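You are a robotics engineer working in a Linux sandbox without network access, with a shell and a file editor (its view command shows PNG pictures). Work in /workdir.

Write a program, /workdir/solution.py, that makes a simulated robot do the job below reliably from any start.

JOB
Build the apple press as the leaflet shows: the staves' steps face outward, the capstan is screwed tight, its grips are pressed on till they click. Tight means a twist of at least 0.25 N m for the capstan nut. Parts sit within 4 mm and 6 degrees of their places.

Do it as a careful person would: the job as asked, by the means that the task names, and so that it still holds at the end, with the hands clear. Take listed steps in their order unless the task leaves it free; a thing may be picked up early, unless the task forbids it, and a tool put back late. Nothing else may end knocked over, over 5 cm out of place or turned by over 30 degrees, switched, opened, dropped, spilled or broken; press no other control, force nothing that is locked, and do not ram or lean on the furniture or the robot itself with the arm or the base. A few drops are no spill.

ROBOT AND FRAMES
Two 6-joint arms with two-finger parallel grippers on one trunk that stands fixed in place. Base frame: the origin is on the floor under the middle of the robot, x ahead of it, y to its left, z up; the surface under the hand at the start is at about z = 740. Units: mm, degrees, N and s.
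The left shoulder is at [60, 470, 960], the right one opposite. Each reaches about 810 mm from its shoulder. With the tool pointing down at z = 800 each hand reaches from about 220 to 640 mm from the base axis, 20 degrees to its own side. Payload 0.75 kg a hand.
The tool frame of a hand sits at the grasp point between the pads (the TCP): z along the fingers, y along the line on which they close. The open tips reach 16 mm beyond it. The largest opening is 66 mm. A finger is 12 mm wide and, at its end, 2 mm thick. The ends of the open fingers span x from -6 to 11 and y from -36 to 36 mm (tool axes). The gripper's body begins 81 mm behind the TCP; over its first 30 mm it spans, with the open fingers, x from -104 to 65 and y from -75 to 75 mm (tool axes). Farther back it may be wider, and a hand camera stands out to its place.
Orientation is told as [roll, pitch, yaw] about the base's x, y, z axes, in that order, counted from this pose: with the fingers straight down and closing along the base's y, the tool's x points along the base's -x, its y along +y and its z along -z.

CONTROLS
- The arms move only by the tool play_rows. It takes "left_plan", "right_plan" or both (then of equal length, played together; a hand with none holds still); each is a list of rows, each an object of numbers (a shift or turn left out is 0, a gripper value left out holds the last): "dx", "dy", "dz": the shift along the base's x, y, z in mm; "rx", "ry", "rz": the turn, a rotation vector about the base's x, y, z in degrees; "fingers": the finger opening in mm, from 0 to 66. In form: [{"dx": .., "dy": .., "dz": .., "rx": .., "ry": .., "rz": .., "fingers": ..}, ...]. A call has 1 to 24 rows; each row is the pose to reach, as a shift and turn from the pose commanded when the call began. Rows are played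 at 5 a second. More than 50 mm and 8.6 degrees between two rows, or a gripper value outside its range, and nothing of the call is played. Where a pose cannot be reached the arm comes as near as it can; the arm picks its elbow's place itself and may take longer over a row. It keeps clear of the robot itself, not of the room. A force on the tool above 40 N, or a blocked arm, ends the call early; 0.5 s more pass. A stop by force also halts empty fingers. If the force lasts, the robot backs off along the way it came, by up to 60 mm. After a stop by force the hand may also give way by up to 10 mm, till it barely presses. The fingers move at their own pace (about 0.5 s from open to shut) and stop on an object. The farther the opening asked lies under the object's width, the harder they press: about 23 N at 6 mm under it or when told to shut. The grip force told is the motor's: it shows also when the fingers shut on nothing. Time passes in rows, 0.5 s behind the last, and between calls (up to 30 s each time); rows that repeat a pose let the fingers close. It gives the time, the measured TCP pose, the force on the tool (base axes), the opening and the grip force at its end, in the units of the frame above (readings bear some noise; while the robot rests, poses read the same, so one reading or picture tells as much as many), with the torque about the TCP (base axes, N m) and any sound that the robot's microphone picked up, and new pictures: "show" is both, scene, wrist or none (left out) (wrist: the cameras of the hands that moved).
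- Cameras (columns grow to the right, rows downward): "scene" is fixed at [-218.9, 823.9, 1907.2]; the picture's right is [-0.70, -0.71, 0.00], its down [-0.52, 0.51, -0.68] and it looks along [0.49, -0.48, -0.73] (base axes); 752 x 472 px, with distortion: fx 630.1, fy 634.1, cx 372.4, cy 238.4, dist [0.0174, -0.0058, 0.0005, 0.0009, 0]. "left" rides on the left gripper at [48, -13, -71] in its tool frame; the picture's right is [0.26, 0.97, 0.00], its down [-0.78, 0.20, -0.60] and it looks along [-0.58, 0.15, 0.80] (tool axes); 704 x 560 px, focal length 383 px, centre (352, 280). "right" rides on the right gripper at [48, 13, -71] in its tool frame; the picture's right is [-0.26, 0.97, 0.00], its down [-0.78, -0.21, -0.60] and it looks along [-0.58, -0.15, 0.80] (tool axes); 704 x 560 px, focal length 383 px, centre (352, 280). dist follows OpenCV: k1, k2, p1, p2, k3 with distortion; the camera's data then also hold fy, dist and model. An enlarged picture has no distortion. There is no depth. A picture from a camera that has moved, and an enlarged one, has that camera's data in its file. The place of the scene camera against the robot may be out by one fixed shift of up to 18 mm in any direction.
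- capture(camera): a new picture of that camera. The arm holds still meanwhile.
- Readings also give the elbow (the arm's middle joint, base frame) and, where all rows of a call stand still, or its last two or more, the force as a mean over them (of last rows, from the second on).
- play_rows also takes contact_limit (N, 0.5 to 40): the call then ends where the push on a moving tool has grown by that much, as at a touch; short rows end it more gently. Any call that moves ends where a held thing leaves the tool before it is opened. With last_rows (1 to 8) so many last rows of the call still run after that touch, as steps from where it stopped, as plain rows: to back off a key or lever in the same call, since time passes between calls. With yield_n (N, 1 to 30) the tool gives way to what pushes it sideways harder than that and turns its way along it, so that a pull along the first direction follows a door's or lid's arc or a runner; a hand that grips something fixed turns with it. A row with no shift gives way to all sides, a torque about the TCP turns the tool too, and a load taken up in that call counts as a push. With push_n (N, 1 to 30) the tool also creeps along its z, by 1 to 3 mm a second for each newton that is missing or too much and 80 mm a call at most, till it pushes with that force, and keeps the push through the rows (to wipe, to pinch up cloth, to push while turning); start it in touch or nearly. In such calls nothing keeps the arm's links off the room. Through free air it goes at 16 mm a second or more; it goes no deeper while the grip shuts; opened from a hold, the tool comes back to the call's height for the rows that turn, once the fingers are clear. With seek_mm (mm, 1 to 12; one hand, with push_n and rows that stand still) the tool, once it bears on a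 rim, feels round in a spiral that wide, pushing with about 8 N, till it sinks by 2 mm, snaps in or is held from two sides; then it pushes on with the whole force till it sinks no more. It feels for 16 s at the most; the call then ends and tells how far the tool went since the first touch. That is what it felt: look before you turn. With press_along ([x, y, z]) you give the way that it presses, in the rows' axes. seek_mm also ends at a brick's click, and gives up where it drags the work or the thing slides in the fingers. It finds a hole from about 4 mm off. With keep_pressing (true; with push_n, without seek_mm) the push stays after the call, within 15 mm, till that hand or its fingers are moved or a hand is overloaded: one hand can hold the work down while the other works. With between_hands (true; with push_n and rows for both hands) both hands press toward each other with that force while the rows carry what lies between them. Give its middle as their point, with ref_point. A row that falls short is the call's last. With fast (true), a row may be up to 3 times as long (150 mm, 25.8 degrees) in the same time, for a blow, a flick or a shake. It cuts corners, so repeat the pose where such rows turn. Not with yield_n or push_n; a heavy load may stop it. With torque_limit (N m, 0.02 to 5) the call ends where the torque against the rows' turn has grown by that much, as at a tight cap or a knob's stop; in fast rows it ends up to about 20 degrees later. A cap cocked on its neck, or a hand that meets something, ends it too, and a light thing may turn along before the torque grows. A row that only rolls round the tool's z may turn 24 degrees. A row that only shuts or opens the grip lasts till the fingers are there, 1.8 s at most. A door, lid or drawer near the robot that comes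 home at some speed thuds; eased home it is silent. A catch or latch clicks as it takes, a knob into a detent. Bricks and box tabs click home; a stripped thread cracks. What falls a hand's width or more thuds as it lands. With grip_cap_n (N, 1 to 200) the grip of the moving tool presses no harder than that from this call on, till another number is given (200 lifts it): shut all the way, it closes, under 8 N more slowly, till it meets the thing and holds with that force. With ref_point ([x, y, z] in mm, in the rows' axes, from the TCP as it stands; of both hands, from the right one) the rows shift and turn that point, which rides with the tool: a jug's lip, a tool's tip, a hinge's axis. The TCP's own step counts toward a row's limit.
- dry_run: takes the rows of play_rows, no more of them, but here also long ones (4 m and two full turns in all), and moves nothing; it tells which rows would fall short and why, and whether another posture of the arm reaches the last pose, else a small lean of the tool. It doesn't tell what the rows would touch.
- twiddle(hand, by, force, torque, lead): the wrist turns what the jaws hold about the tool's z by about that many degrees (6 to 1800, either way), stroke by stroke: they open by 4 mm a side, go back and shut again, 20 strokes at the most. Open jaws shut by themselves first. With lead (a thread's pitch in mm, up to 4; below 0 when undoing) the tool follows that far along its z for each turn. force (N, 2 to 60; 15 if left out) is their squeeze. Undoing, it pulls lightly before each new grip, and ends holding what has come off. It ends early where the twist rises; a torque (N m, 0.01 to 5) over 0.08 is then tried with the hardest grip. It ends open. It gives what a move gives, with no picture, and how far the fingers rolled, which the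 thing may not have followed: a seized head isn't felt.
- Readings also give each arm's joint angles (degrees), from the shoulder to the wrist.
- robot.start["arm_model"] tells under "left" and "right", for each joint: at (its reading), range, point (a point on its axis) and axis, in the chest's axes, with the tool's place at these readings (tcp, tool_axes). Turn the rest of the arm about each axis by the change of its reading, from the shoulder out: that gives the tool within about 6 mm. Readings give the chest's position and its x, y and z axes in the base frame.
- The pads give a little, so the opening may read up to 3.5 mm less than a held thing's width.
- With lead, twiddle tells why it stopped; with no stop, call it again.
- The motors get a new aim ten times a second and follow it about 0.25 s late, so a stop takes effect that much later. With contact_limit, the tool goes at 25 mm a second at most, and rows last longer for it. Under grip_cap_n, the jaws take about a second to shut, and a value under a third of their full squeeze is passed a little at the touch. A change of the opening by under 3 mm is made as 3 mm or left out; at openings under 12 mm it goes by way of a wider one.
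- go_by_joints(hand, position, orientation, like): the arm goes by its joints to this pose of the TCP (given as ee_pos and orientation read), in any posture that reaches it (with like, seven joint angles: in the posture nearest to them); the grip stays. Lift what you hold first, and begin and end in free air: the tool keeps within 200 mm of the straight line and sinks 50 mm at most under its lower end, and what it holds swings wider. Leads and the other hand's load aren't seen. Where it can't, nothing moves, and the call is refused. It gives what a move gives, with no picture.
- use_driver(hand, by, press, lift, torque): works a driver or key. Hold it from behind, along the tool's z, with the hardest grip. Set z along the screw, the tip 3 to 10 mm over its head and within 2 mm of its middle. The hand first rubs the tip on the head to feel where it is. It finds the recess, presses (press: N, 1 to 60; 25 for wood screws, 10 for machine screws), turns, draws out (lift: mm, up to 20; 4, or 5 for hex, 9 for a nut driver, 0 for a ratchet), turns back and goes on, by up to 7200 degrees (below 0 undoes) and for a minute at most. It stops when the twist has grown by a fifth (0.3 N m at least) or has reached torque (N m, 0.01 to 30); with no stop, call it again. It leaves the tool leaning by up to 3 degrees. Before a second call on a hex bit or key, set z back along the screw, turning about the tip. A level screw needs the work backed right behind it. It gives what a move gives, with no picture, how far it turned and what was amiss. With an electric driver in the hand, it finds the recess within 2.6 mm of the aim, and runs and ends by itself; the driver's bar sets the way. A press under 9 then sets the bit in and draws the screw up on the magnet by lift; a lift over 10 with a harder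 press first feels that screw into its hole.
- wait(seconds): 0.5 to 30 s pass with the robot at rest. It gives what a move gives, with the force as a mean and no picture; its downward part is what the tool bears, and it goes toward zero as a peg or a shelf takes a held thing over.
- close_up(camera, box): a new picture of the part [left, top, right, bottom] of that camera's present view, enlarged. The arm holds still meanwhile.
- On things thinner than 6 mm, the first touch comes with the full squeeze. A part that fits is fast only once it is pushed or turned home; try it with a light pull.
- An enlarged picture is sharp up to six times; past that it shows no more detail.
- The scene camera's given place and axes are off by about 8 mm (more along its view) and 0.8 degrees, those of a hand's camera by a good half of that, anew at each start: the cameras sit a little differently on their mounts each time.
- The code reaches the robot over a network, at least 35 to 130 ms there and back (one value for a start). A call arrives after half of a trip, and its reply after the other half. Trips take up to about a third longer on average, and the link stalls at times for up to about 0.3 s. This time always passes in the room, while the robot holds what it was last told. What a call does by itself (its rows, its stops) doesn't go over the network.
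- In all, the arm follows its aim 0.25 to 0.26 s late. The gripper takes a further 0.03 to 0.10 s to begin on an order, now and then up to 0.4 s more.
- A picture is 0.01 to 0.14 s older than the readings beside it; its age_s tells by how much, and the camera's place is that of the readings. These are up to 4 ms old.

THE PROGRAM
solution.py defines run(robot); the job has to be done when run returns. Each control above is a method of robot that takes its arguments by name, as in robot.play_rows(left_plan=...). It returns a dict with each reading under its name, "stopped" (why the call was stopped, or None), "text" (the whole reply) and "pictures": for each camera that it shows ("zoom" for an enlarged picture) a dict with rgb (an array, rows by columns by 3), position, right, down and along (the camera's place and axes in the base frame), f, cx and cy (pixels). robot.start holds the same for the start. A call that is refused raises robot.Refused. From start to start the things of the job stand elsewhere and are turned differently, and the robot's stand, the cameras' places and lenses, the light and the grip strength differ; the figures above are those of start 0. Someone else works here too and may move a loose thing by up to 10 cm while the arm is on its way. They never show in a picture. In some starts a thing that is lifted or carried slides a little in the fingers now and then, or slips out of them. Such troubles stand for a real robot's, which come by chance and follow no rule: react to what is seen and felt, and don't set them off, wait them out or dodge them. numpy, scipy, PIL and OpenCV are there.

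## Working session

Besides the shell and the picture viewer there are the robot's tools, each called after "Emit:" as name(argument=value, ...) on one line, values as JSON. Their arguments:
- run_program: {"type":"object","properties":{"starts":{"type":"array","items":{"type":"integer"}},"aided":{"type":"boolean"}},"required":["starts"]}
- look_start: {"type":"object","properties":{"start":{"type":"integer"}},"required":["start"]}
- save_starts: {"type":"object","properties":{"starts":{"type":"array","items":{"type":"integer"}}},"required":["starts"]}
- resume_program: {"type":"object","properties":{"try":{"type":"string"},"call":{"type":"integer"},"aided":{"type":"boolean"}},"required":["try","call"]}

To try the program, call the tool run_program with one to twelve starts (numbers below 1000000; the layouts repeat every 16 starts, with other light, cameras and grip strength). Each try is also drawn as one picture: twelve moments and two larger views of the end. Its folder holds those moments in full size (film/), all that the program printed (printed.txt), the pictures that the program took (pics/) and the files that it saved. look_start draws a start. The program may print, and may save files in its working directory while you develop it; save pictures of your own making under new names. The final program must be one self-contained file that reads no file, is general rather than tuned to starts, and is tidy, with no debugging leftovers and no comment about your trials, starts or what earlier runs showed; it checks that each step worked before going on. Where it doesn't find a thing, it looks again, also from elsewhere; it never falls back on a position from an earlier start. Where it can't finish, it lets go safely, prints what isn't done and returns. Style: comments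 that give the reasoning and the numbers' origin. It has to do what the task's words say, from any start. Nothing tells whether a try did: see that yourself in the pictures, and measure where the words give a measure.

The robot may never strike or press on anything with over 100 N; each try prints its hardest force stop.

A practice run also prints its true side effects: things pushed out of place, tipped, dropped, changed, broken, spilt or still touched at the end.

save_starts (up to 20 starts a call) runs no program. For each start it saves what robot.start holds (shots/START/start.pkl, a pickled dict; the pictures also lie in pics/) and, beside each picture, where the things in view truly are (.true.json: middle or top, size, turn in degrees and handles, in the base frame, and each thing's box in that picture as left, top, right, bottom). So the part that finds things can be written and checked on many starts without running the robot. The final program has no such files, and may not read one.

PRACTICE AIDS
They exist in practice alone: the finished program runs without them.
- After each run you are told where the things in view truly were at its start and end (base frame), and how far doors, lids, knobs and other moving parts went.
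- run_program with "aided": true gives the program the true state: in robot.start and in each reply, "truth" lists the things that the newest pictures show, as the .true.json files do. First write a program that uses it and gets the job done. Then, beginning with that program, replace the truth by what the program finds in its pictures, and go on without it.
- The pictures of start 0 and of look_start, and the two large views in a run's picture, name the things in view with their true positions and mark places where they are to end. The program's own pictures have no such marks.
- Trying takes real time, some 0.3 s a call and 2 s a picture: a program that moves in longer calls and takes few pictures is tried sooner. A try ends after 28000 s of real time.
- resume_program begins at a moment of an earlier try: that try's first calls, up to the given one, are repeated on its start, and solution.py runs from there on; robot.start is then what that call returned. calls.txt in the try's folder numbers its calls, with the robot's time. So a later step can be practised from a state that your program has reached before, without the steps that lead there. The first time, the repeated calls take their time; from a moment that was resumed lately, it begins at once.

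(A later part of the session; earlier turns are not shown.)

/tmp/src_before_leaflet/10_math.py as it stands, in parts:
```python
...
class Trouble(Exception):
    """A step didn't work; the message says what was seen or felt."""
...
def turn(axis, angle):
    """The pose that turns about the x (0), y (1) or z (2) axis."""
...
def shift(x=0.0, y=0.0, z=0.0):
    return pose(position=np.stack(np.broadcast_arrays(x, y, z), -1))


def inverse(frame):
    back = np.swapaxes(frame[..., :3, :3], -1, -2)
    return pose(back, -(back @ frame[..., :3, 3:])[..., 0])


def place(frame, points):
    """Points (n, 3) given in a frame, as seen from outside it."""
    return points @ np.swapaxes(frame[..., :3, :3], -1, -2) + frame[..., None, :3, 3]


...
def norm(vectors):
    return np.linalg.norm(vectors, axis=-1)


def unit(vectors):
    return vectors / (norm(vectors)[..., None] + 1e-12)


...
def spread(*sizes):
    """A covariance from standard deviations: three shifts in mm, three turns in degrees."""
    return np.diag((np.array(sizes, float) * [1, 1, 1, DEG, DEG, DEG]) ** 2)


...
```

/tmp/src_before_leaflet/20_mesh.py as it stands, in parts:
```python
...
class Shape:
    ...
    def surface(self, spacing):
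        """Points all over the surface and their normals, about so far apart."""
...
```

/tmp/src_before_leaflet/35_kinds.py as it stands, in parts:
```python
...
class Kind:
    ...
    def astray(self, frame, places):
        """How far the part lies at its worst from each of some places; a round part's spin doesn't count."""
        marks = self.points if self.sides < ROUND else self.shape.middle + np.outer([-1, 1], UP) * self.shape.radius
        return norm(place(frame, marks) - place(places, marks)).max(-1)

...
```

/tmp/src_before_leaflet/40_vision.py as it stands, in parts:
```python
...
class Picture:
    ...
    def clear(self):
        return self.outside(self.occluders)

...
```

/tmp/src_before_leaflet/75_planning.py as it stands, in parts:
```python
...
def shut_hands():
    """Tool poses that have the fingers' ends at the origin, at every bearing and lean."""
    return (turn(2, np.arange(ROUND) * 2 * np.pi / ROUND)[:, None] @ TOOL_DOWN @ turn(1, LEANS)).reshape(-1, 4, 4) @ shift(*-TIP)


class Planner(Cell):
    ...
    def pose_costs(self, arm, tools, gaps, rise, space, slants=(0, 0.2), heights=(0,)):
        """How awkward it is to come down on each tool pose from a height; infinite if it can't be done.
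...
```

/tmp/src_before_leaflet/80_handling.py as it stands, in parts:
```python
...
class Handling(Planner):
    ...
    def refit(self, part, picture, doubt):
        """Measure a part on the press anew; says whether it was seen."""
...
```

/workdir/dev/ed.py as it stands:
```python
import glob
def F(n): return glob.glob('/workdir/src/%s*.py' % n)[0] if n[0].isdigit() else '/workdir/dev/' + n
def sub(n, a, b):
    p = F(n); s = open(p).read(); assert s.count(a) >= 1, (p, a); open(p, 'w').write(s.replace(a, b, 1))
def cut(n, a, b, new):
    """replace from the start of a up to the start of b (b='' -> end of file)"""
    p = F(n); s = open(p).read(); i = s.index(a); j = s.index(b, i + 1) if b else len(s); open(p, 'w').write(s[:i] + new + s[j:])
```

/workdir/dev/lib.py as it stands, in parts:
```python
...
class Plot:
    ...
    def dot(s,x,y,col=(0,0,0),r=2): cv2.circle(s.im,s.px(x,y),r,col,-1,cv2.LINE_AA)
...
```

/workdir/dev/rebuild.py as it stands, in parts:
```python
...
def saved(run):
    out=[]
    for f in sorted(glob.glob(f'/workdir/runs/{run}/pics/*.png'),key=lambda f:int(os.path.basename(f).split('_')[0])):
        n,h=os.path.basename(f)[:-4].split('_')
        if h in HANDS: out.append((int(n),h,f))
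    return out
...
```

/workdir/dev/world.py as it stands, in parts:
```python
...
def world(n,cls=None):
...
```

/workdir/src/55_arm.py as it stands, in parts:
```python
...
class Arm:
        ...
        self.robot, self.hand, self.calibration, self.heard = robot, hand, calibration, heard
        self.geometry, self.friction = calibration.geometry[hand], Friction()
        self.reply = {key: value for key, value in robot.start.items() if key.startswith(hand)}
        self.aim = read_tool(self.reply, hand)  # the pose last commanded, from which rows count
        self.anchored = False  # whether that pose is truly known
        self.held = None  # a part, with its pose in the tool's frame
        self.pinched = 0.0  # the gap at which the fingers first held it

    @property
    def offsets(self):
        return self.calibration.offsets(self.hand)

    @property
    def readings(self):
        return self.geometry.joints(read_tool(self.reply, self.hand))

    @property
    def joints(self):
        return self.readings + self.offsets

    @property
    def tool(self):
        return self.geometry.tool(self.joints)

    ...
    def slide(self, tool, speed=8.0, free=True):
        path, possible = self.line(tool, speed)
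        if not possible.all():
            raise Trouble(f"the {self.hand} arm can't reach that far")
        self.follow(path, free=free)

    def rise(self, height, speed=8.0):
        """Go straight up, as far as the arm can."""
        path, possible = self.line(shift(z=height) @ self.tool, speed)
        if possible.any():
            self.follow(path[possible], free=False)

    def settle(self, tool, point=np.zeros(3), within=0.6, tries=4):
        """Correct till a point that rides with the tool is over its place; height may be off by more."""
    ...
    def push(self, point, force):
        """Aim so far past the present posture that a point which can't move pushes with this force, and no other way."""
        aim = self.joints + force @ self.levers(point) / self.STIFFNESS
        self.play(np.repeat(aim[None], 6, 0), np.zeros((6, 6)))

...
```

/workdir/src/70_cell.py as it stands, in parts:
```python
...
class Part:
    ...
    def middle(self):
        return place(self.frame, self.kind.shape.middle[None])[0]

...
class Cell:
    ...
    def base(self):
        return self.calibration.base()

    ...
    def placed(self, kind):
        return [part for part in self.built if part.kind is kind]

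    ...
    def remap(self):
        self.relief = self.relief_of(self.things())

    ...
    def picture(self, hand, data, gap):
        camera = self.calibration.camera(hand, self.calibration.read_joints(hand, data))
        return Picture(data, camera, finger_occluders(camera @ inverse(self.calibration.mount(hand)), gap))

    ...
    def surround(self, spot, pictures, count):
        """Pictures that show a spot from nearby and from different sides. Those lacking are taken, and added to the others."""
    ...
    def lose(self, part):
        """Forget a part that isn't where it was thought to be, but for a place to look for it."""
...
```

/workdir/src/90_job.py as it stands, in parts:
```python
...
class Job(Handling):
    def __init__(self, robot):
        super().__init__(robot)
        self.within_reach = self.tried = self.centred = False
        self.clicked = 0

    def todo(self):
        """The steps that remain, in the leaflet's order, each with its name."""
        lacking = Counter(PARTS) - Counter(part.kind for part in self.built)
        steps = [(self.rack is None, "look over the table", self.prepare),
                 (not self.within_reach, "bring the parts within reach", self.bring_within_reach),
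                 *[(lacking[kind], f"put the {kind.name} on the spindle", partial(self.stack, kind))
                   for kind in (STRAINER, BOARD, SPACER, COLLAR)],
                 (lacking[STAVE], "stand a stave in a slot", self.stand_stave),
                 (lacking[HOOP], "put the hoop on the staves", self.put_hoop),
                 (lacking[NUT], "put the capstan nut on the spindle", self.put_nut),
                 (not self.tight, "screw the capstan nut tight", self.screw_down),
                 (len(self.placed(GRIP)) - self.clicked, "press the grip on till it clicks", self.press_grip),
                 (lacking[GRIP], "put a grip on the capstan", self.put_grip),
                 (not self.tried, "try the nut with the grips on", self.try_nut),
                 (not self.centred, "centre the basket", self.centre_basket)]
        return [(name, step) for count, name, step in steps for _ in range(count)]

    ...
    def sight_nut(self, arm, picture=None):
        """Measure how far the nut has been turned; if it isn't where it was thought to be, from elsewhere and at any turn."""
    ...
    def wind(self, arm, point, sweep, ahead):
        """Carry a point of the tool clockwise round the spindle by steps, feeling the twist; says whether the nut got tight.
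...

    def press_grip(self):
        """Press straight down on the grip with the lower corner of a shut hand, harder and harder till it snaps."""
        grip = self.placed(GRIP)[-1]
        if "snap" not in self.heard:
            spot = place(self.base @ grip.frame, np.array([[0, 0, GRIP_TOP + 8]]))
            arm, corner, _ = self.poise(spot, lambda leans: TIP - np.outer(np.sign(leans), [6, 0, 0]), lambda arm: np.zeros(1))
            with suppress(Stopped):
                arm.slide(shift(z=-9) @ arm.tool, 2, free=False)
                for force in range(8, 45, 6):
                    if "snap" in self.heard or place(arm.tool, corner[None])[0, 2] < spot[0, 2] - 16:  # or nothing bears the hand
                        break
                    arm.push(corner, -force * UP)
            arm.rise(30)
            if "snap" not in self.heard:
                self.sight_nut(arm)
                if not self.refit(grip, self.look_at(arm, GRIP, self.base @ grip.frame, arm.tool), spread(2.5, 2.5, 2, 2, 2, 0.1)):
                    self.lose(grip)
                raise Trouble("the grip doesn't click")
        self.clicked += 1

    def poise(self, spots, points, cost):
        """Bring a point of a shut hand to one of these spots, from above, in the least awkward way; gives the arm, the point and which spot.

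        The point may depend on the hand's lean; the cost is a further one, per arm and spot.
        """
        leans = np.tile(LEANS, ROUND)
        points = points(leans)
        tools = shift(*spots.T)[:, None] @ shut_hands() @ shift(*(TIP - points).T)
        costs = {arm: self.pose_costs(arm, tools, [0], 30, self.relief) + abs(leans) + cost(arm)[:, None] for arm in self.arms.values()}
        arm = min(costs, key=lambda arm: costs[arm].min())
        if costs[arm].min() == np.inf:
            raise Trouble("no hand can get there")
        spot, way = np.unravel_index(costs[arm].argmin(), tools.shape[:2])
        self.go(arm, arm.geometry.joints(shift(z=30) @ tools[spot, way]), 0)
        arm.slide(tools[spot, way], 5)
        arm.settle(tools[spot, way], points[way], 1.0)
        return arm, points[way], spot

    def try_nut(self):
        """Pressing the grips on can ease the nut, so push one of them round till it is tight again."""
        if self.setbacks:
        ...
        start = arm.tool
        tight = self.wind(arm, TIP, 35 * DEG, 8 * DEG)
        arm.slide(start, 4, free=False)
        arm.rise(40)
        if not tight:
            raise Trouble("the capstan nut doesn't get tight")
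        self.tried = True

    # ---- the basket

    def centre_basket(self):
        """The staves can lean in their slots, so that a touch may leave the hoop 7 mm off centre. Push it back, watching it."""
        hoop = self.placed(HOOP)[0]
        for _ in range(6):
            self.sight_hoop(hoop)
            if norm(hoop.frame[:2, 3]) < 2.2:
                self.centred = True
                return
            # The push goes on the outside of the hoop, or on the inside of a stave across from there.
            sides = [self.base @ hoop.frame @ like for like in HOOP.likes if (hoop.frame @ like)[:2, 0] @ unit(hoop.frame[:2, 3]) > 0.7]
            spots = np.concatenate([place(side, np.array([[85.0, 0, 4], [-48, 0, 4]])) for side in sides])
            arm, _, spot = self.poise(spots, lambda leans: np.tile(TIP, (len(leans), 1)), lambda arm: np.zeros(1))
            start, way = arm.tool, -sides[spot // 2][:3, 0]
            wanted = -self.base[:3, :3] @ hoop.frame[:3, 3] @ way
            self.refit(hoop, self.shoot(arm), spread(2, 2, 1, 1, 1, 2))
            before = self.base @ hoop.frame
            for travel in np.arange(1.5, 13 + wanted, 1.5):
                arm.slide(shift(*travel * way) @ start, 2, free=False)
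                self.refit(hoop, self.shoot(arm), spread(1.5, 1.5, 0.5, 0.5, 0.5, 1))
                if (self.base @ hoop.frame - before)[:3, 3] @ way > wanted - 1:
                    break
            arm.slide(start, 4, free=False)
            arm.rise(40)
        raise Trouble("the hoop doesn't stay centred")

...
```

View /workdir/tmp/m.png

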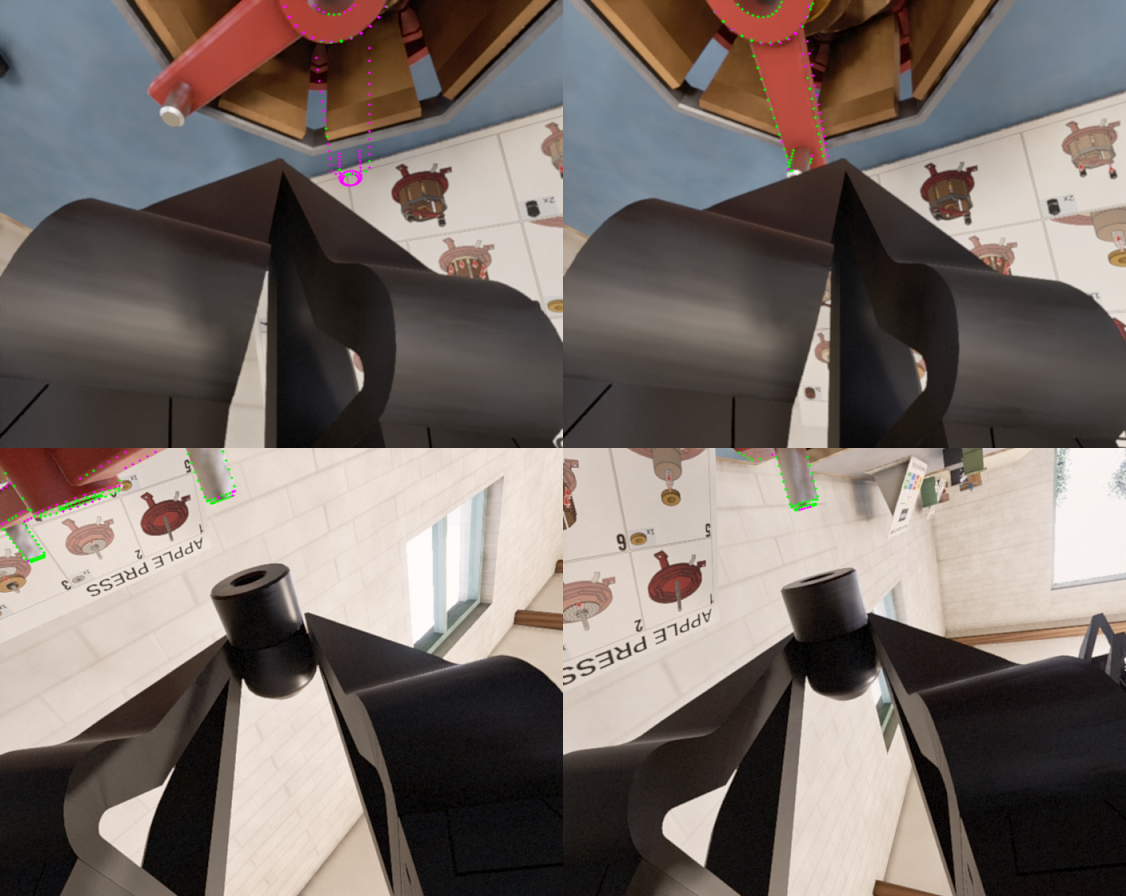

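```bash
cd /workdir; cat runs/0[34]*/printed.txt | grep -o "heard: [a-z ,;]*" | sort | uniq -c; grep -l "heard: pop" runs/*/printed.txt; cat > /tmp/e.py <<'E'
from rebuild import *
ims=[]
for s in (96,97,98,100,103,108,110):
    f=saved(f'047_start{s}')[-1][2]
    im=cv2.imread(f); im=(255*(im/255.)**.75).astype(np.uint8); im=cv2.resize(im,(493,392),interpolation=cv2.INTER_AREA); cv2.putText(im,str(s),(5,20),0,.7,(0,255,255),2); ims.append(im)
ims.append(ims[0]*0)
cv2.imwrite('/workdir/tmp/m.png',np.vstack([np.hstack(ims[:4]),np.hstack(ims[4:])]))
E
dev/x /tmp/e.py; grep -n 'heard\|clicked' src/*
```

```text
     64 heard: snap
     21 heard: thud
      1 heard: thud, thud
src/55_arm.py:58:    def __init__(self, robot, hand, calibration, heard):
src/55_arm.py:59:        self.robot, self.hand, self.calibration, self.heard = robot, hand, calibration, heard
src/55_arm.py:110:        self.heard.update(re.findall("[a-z]+", str(reply.get("heard") or "")))
src/70_cell.py:52:        self.heard = set()  # the words for the sounds that the microphone picked up
src/70_cell.py:53:        self.arms = {hand: Arm(robot, hand, self.calibration, self.heard) for hand in HANDS}
src/90_job.py:15:        self.clicked = 0
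src/90_job.py:28:                 (len(self.placed(GRIP)) - self.clicked, "press the grip on till it clicks", self.press_grip),
src/90_job.py:220:        self.heard.clear()
src/90_job.py:226:        if "snap" not in self.heard:
src/90_job.py:232:                    if "snap" in self.heard or place(arm.tool, corner[None])[0, 2] < spot[0, 2] - 16:  # or nothing bears the hand
src/90_job.py:236:            if "snap" not in self.heard:
src/90_job.py:241:        self.clicked += 1
```

View /workdir/tmp/m.png

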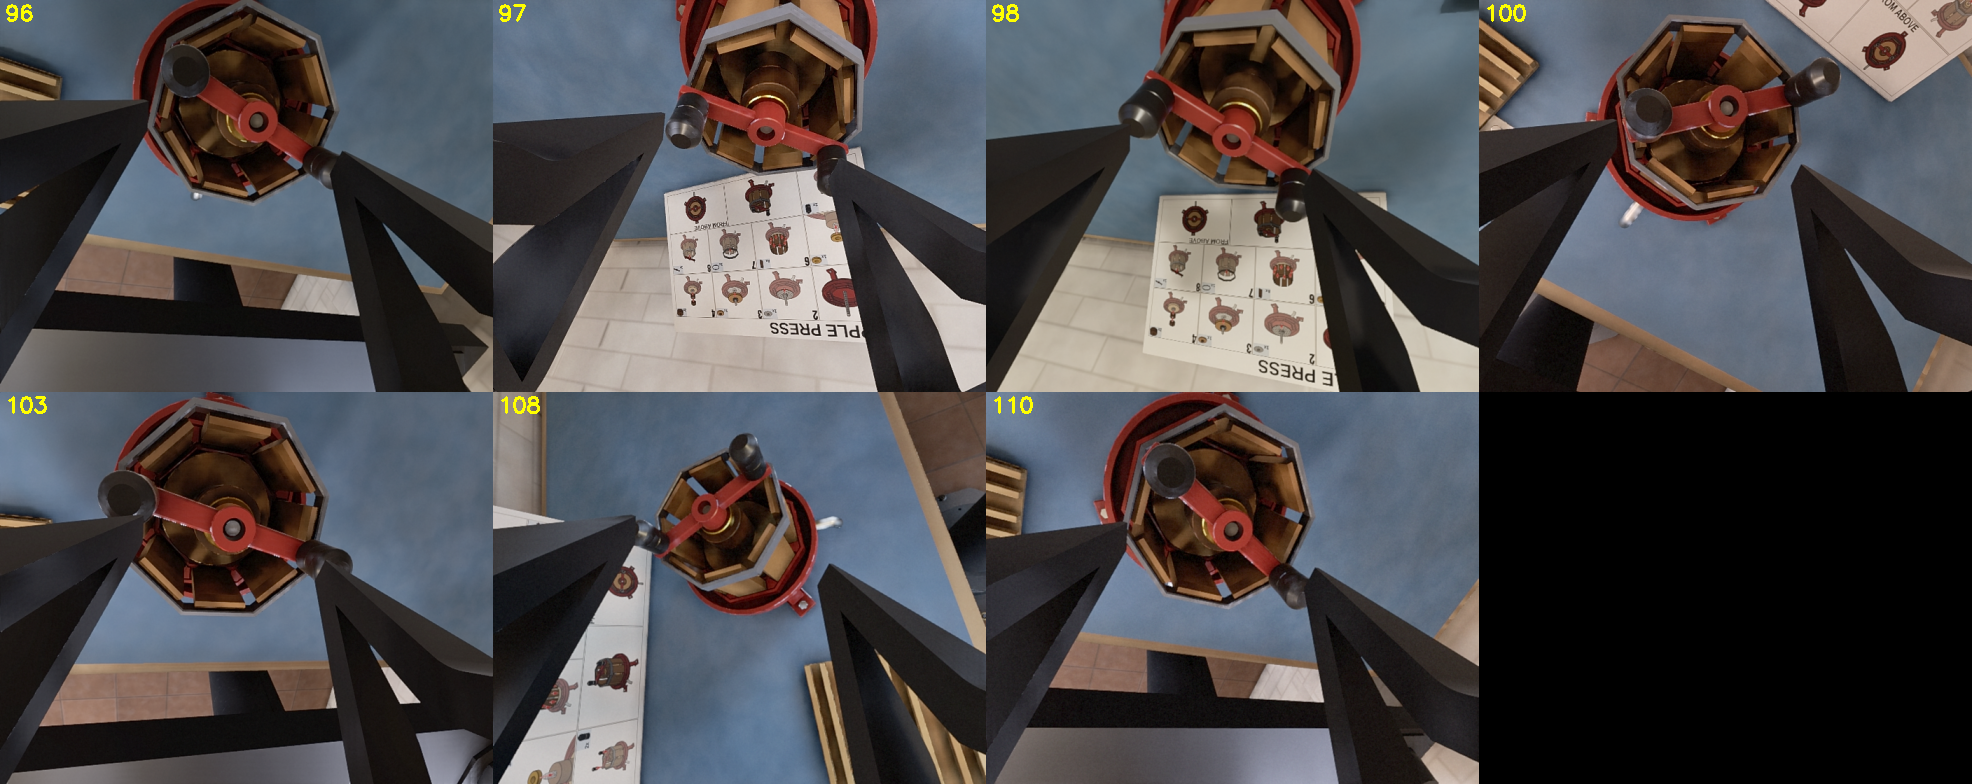

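```bash
cd /workdir; cp -r src /tmp/src_v1; cat > /tmp/e.py <<'E'
from ed import *
sub('70',"self.heard = set()  # the words for the sounds that the microphone picked up","self.heard = Counter()  # how often the microphone has picked up each sound")
sub('90',"""        self.clicked = 0

""",'''
    @property
    def unclicked(self):
        """How many grips sit on their pins without being fast. A grip snaps as it goes home, and pops if it is pulled loose."""
        return max(len(self.placed(GRIP)) - self.heard["snap"] + self.heard["pop"], 0)

''')
sub('90',"(len(self.placed(GRIP)) - self.clicked, ","(self.unclicked, ")
sub('90','''                 (not self.tried, "try the nut with the grips on", self.try_nut),
''','''                 (not self.tried, "try the nut with the grips on", self.try_nut),
                 (not self.checked, "see that the grips are still on", self.check_grips),
''')
sub('90',"self.within_reach = self.tried = self.centred = False","self.within_reach = self.tried = self.checked = self.centred = False")
sub('90',"        self.heard.clear()\n","")
cut('90','    def press_grip(self):','    # ---- the basket','''    def press_grip(self):
        """Press straight down on the grip with the lower corner of a shut hand, harder and harder till it snaps."""
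        grips, wanted = self.placed(GRIP), self.unclicked
        grip = grips[self.setbacks % len(grips) if self.heard["pop"] else -1]  # a pop doesn't tell which one is loose
        self.tried = self.checked = False
        spot = place(self.base @ grip.frame, np.array([[0, 0, GRIP_TOP + 8]]))
        arm, corner, _ = self.poise(spot, lambda leans: TIP - np.outer(np.sign(leans), [6, 0, 0]))
        with suppress(Stopped):
            arm.slide(shift(z=-9) @ arm.tool, 2, free=False)
            for force in range(8, 45, 6):
                if self.unclicked < wanted or place(arm.tool, corner[None])[0, 2] < spot[0, 2] - 16:  # or nothing bears the hand
                    break
                arm.push(corner, -force * UP)
        arm.rise(30)
        if self.unclicked >= wanted:
            self.sight_grips()
            raise Trouble("the grip doesn't click")

    def sight_grips(self):
        """Measure the nut and the grips on it. A grip that further pictures from other sides don't show either is lost."""
        self.sight_nut(self.nearer_arm)
        pictures = [self.picture(*self.shots[-1])]
        for grip in self.placed(GRIP):
            seat, spot = grip.frame, place(self.base, grip.middle[None])[0]
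            for count in (0, 1, 2, 3):
                views = self.surround(spot, pictures, count) if count else pictures
                if views and self.refit(grip, views[-1], spread(2, 2, 2, 2, 2, 0.1)) and GRIP.astray(grip.frame, seat) < 7:
                    break
                grip.frame = seat
            else:
                self.lose(grip)
                raise Trouble("a grip isn't seen on its pin")

    def poise(self, spots, points, cost=lambda arm, tools: 0):
        """Bring a point of a shut hand to one of these spots, from above, in the least awkward way; gives the arm, the point and which spot.

        The point may depend on the hand's lean; the cost is a further one, for an arm's tool poses per spot and way.
        """
        leans = np.tile(LEANS, ROUND)
        points = points(leans)
        tools = shift(*spots.T)[:, None] @ shut_hands() @ shift(*(TIP - points).T)
        costs = {arm: self.pose_costs(arm, tools, [0], 30, self.relief) + abs(leans) + cost(arm, tools) for arm in self.arms.values()}
        arm = min(costs, key=lambda arm: costs[arm].min())
        if costs[arm].min() == np.inf:
            raise Trouble("no hand can get there")
        spot, way = np.unravel_index(costs[arm].argmin(), tools.shape[:2])
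        self.go(arm, arm.geometry.joints(shift(z=30) @ tools[spot, way]), 0)
        arm.slide(tools[spot, way], 5)
        arm.settle(tools[spot, way], points[way], 1.0)
        return arm, points[way], spot

    def try_nut(self):
        """Pressing the grips on can ease the nut, so push one of them round till it is tight again.

        The side of a finger bears on the grip's solid top, since the thin ends could catch in its groove and pull it off.
        """
        if self.setbacks:
            self.sight_nut(self.nearer_arm)
        arms_of_bar, side = self.base @ self.placed(NUT)[0].frame @ NUT.likes, TIP - [0, 0, 8]
        spots = place(arms_of_bar @ turn(2, 28 * DEG), np.array([[PIN_RADIUS, 0, BAR_TOP + 27]]))[:, 0]
        pushes = -arms_of_bar[:, None, :3, 1]

        def awkwardness(arm, tools):
            # A push across the arm's reach is felt best. It should run along the fingers' closing line, and not the way they point.
            reach = unit((self.base[:3, 3] - arm.geometry.shoulder) * [1, 1, 0])
            return (dot(pushes, reach) ** 2 + 2 * (1 - abs(dot(pushes, tools[..., :3, 1])))
                    + 6 * np.maximum(dot(pushes, tools[..., :3, 2]), 0))

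        arm, _, _ = self.poise(spots, lambda leans: np.tile(side, (len(leans), 1)), awkwardness)
        start = arm.tool
        tight = self.wind(arm, side, 38 * DEG, 9 * DEG)
        arm.slide(start, 4, free=False)
        arm.rise(40)
        if not tight:
            raise Trouble("the capstan nut doesn't get tight")
        self.tried = True

    def check_grips(self):
        self.sight_grips()
        self.checked = True

''')
sub('90',"self.poise(spots, lambda leans: np.tile(TIP, (len(leans), 1)), lambda arm: np.zeros(1))","self.poise(spots, lambda leans: np.tile(TIP, (len(leans), 1)))")
E
dev/x /tmp/e.py; cat dev/world.py; cat > /tmp/e.py <<'E'
from world import *
class Done(Exception): pass
gp=GRIP.shape.surface(1.0)[0]
F=np.concatenate([f.surface(1.0)[0] for f in FINGERS]); F=F[F[:,2]>-40]
for n in (0,1,6,5,8,9,13):
  out=[]
  for yaw in range(0,180,15):
    c=world(n); c.loose=[]
    c.built=[Part(k,shift(z=z)) for k,z in ((STRAINER,0),(BOARD,14),(SPACER,42),(SPACER,68),(COLLAR,94))]+[Part(STAVE,s) for s in SLOTS]+[Part(HOOP,shift(z=STAVE_STEP))]
    nut=shift(z=NUT_SEAT)@turn(2,yaw*DEG); c.built+=[Part(NUT,nut)]+[Part(GRIP,nut@shift(x,0,BAR_TOP)) for x in (PIN_RADIUS,-PIN_RADIUS)]; c.remap()
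    def go(arm,q,f): raise Done(arm,shift(z=-30)@arm.geometry.tool(q))
    c.go=go
    try: c.try_nut()
    except Done as d: arm,T=d.args
    except Trouble as t: out.append('NONE'); continue
    g=min((c.base@p.frame for p in c.placed(GRIP)),key=lambda f:norm(f[:3,3]-T[:3,3])); tree=KDTree(place(g,gp))
    sp=(place(T,(TIP-[0,0,8])[None])[0]-c.base[:3,3])*[1,1,0]; c0=tree.query(place(T,F))[0].min()
    for a in np.arange(0,30,.5):
        Ta=shift(*(turn(2,-a*DEG)[:3,:3]@sp-sp))@T; d=tree.query(place(Ta,F))[0]
        if d.min()<.7: break
    k=d.argmin(); z=place(inverse(g)@Ta,F[k][None])[0,2]
    out.append('%s l%.0f c%.0f a%.0f back%.0f z%.0f tip%.1f'%(arm.hand[0],np.arccos(-T[2,2])/DEG,c0,a,16-F[k,2],z,d[F[:,2]>15].min()))
  print(n,c.base[:2,3],' | '.join(out),flush=True)
E
dev/x /tmp/e.py
```

```text
from lib import *
LAY=pickle.load(open('/workdir/tmp/layouts.pkl','rb'))
BLOCKS,BASES={},{}
for n,(f,b) in pickle.load(open('/workdir/tmp/blocks.pkl','rb')).items(): BLOCKS[n]=roofs(*f); BASES[n]=b
def world(n,cls=None):
    c=(cls or Job)(FakeRobot(n)); T=LAY[n]
    st=np.array([t['centre'] for t in T if t['name']=='stave']); rc=(st.min(0)+st.max(0))[:2]/2
    c.calibration.values[24:28]=[rc[0]+120,rc[1]-250,792,0]; c.rack=shift(*rc,740)@turn(2,np.pi)
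    c.loose=[Part(STAVE,c.rack@s) for s in RACK_PLACES]
    for t in T:
        if t['name'] in ('stave','leaflet'): continue
        k=KINDS[t['name']]; f=turn(2,t['yaw']*DEG)@k.rests[0]
        m=place(f,k.shape.middle[None])[0]; c.loose.append(Part(k,shift(t['centre'][0]-m[0],t['centre'][1]-m[1],740)@f))
    c.blocks=roofs(rc[0]+120+195,1000,rc[1]-250-300,rc[1]-250+200,740+LEAFLET_HEIGHT)
    if n in BLOCKS: c.blocks=BLOCKS[n].moved(shift(*(c.base[:2,3]-BASES[n])))
    del c.easel; upgrade(c) if n in BLOCKS else setattr(c,'easel',c.blocks)
    c.remap(); return c
def state(c,kind):
    """the press as it stands when this kind is wanted"""
    order=[(STRAINER,shift(z=0)),(BOARD,shift(z=14)),(SPACER,shift(z=42)),(SPACER,shift(z=68)),(COLLAR,shift(z=94))]+[(STAVE,s) for s in SLOTS]+[(HOOP,shift(z=89)),(NUT,shift(z=103)),(GRIP,None)]
    c.built=[]
    for k,f in order:
        if k is kind: break
        c.built.append(Part(k,f))
    return c
0 [485. 150.] l l0 c7 a8 back16 z35 tip5.8 | l l30 c9 a8 back13 z33 tip5.3 | l l20 c8 a8 back13 z33 tip5.3 | l l0 c7 a8 back16 z35 tip5.8 | l l0 c7 a8 back16 z35 tip5.8 | l l0 c8 a8 back16 z35 tip6.0 | l l0 c7 a8 back16 z35 tip5.8 | l l0 c7 a8 back16 z35 tip5.8 | l l0 c7 a8 back16 z35 tip5.8 | l l0 c7 a8 back16 z35 tip5.8 | l l0 c7 a8 back16 z35 tip5.8 | l l0 c8 a8 back14 z33 tip6.0
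1 [485.  50.] l l40 c9 a9 back13 z34 tip4.8 | r l40 c6 a7 back16 z33 tip7.3 | r l30 c6 a7 back17 z33 tip7.0 | r l30 c6 a7 back16 z33 tip7.0 | r l30 c6 a7 back16 z33 tip7.0 | r l40 c6 a7 back16 z33 tip7.3 | l l10 c7 a8 back15 z33 tip6.4 | l l10 c7 a8 back16 z34 tip6.4 | l l10 c7 a8 back16 z34 tip6.4 | l l10 c7 a8 back16 z34 tip6.4 | l l20 c7 a8 back16 z33 tip6.4 | l l20 c7 a8 back16 z33 tip6.4
6 [485. -50.] r l10 c7 a8 back15 z33 tip6.4 | r l10 c7 a8 back16 z34 tip6.4 | r l10 c7 a8 back16 z34 tip6.4 | r l10 c7 a8 back16 z34 tip6.4 | r l20 c7 a8 back16 z33 tip6.4 | r l20 c7 a8 back16 z33 tip6.4 | r l40 c9 a9 back13 z33 tip4.8 | l l30 c6 a7 back17 z33 tip7.0 | l l30 c6 a7 back16 z33 tip7.0 | l l30 c6 a7 back16 z33 tip7.0 | l l40 c6 a7 back18 z33 tip7.4 | r l10 c8 a8 back14 z34 tip6.0
5 [535.   0.] r l40 c6 a7 back18 z33 tip7.4 | r l30 c6 a7 back17 z33 tip7.0 | r l30 c6 a7 back16 z33 tip7.0 | r l30 c6 a7 back16 z33 tip7.0 | r l30 c6 a7 back16 z33 tip7.0 | r l40 c6 a7 back16 z33 tip7.3 | l l40 c6 a7 back18 z33 tip7.4 | l l30 c6 a7 back17 z33 tip7.0 | l l30 c6 a7 back16 z33 tip7.0 | l l30 c6 a7 back16 z33 tip7.0 | l l30 c6 a7 back16 z33 tip7.0 | l l40 c6 a7 back16 z33 tip7.3
8 [ 535. -100.] r l10 c7 a8 back16 z34 tip6.4 | r l10 c7 a8 back16 z34 tip6.4 | r l10 c7 a8 back16 z34 tip6.4 | r l20 c7 a8 back16 z33 tip6.4 | r l20 c7 a8 back16 z33 tip6.4 | r l40 c9 a9 back13 z33 tip4.8 | r l40 c9 a9 back13 z33 tip4.8 | l l50 c6 a7 back18 z33 tip7.6 | l l50 c6 a7 back18 z33 tip7.7 | l l50 c6 a7 back18 z33 tip7.7 | l l60 c6 a7 back18 z33 tip8.2 | r l20 c7 a8 back16 z33 tip6.4
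9 [535. 200.] l l10 c7 a8 back16 z34 tip6.4 | l l30 c9 a8 back13 z33 tip5.3 | l l20 c8 a8 back13 z33 tip5.3 | l l30 c9 a8 back13 z33 tip5.3 | l l0 c7 a8 back16 z35 tip5.8 | l l0 c8 a8 back16 z35 tip6.0 | l l0 c7 a8 back16 z35 tip5.8 | l lnan c7 a8 back16 z35 tip5.8 | l l0 c7 a8 back16 z35 tip5.8 | l l0 c7 a8 back16 z35 tip5.8 | l l0 c7 a8 back16 z35 tip5.8 | l l0 c8 a8 back14 z33 tip6.0
13 [485. -50.] r l10 c7 a8 back15 z33 tip6.4 | r l10 c7 a8 back16 z34 tip6.4 | r l10 c7 a8 back16 z34 tip6.4 | r l10 c7 a8 back16 z34 tip6.4 | r l20 c7 a8 back16 z33 tip6.4 | r l20 c7 a8 back16 z33 tip6.4 | r l40 c9 a9 back13 z33 tip4.8 | l l30 c6 a7 back17 z33 tip7.0 | l l30 c6 a7 back16 z33 tip7.0 | l l30 c6 a7 back16 z33 tip7.0 | l l40 c6 a7 back18 z33 tip7.4 | r l10 c8 a8 back14 z34 tip6.0/tmp/e.py:22: RuntimeWarning: invalid value encountered in arccos
  out.append('%s l%.0f c%.0f a%.0f back%.0f z%.0f tip%.1f'%(arm.hand[0],np.arccos(-T[2,2])/DEG,c0,a,16-F[k,2],z,d[F[:,2]>15].min()))
```

```bash
cd /workdir; ls; ls dev src; wc -l src/*; cat dev/r.py
```

```text
__pycache__
dev
pics
runs
shots
solution.py
src
start0
tmp
dev:
b1.py
b2.py
b3.py
b4.py
b5.py
blocks.py
body.py
build.py
c1.py
c2.py
c3.py
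cases.py
col0.py
d0.py
d1.py
e0.py
ed.py
f1.py
f2.py
fs.py
hook.py
j0.py
j1.py
k0.py
layouts.py
lib.py
m1.py
m10.py
m11.py
m12.py
m13.py
m2.py
m3.py
m4.py
m5.py
m6.py
m7.py
m8.py
m9.py
mc.py
meas.py
meas2.py
meas3.py
meas4.py
meas5.py
meas6.py
mont.py
ms.py
ms_grip.py
ms_nut.py
ms_nut2.py
ms_nut3.py
n0.py
n1.py
o0.py
o1.py
p0.py
p1.py
p2.py
probe.py
q0.py
q1.py
q2.py
q3.py
r.py
r0.py
rebuild.py
rt.py
s0.py
sm
stress.py
t1.py
t2.py
tr.py
trace.py
v0.py
v1.py
v2.py
world.py
x
x0.py

src:
10_math.py
20_mesh.py
30_models.py
35_kinds.py
40_vision.py
45_search.py
47_hunt.py
50_kin.py
55_arm.py
60_space.py
70_cell.py
75_planning.py
80_handling.py
90_job.py
   114 src/10_math.py
   113 src/20_mesh.py
    88 src/30_models.py
   126 src/35_kinds.py
   273 src/40_vision.py
    79 src/45_search.py
   174 src/47_hunt.py
   133 src/50_kin.py
   228 src/55_arm.py
   179 src/60_space.py
   391 src/70_cell.py
   222 src/75_planning.py
   321 src/80_handling.py
   350 src/90_job.py
  2791 total
def run(robot):
    robot = Spy(robot); c = restore(robot, '/workdir/tmp/ck_0668.pkl')
    for a in c.arms.values(): a.note(robot.start); a.anchored = False
    c.away = {'right'}; arm = c.arms['left']
    def see(tag):
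        r = robot.capture(camera='left'); tip = place(inverse(c.base) @ arm.tool, TIP[None])[0]
        print(tag, 'tip r %.1f b %.1f z %.1f' % (norm(tip[:2]), np.arctan2(tip[1], tip[0]) / DEG % 360, tip[2] - NUT_SEAT), arm.reply['left_contact_force'], c.heard,
              [(t['name'][8:], t['centre'], t['yaw'], t.get('tilt')) for t in r.get('truth', []) if 'capstan' in t['name']])
    _play = Arm.play
    def play(s, *a, **k): _play(s, *a, **k); see('play')
    Arm.play = play
    wrapm(Arm, 'felt', after=lambda s, r, point, aim: print('     felt', r.round(1), ((aim - s.joints) / DEG).round(1)))
    see('start'); print(arm.tool)
    start = arm.tool
    print('tight', c.wind(arm, TIP, 35 * DEG, 8 * DEG))
    arm.slide(start, 4, free=False)
    for k in range(4): arm.rise(10)
```

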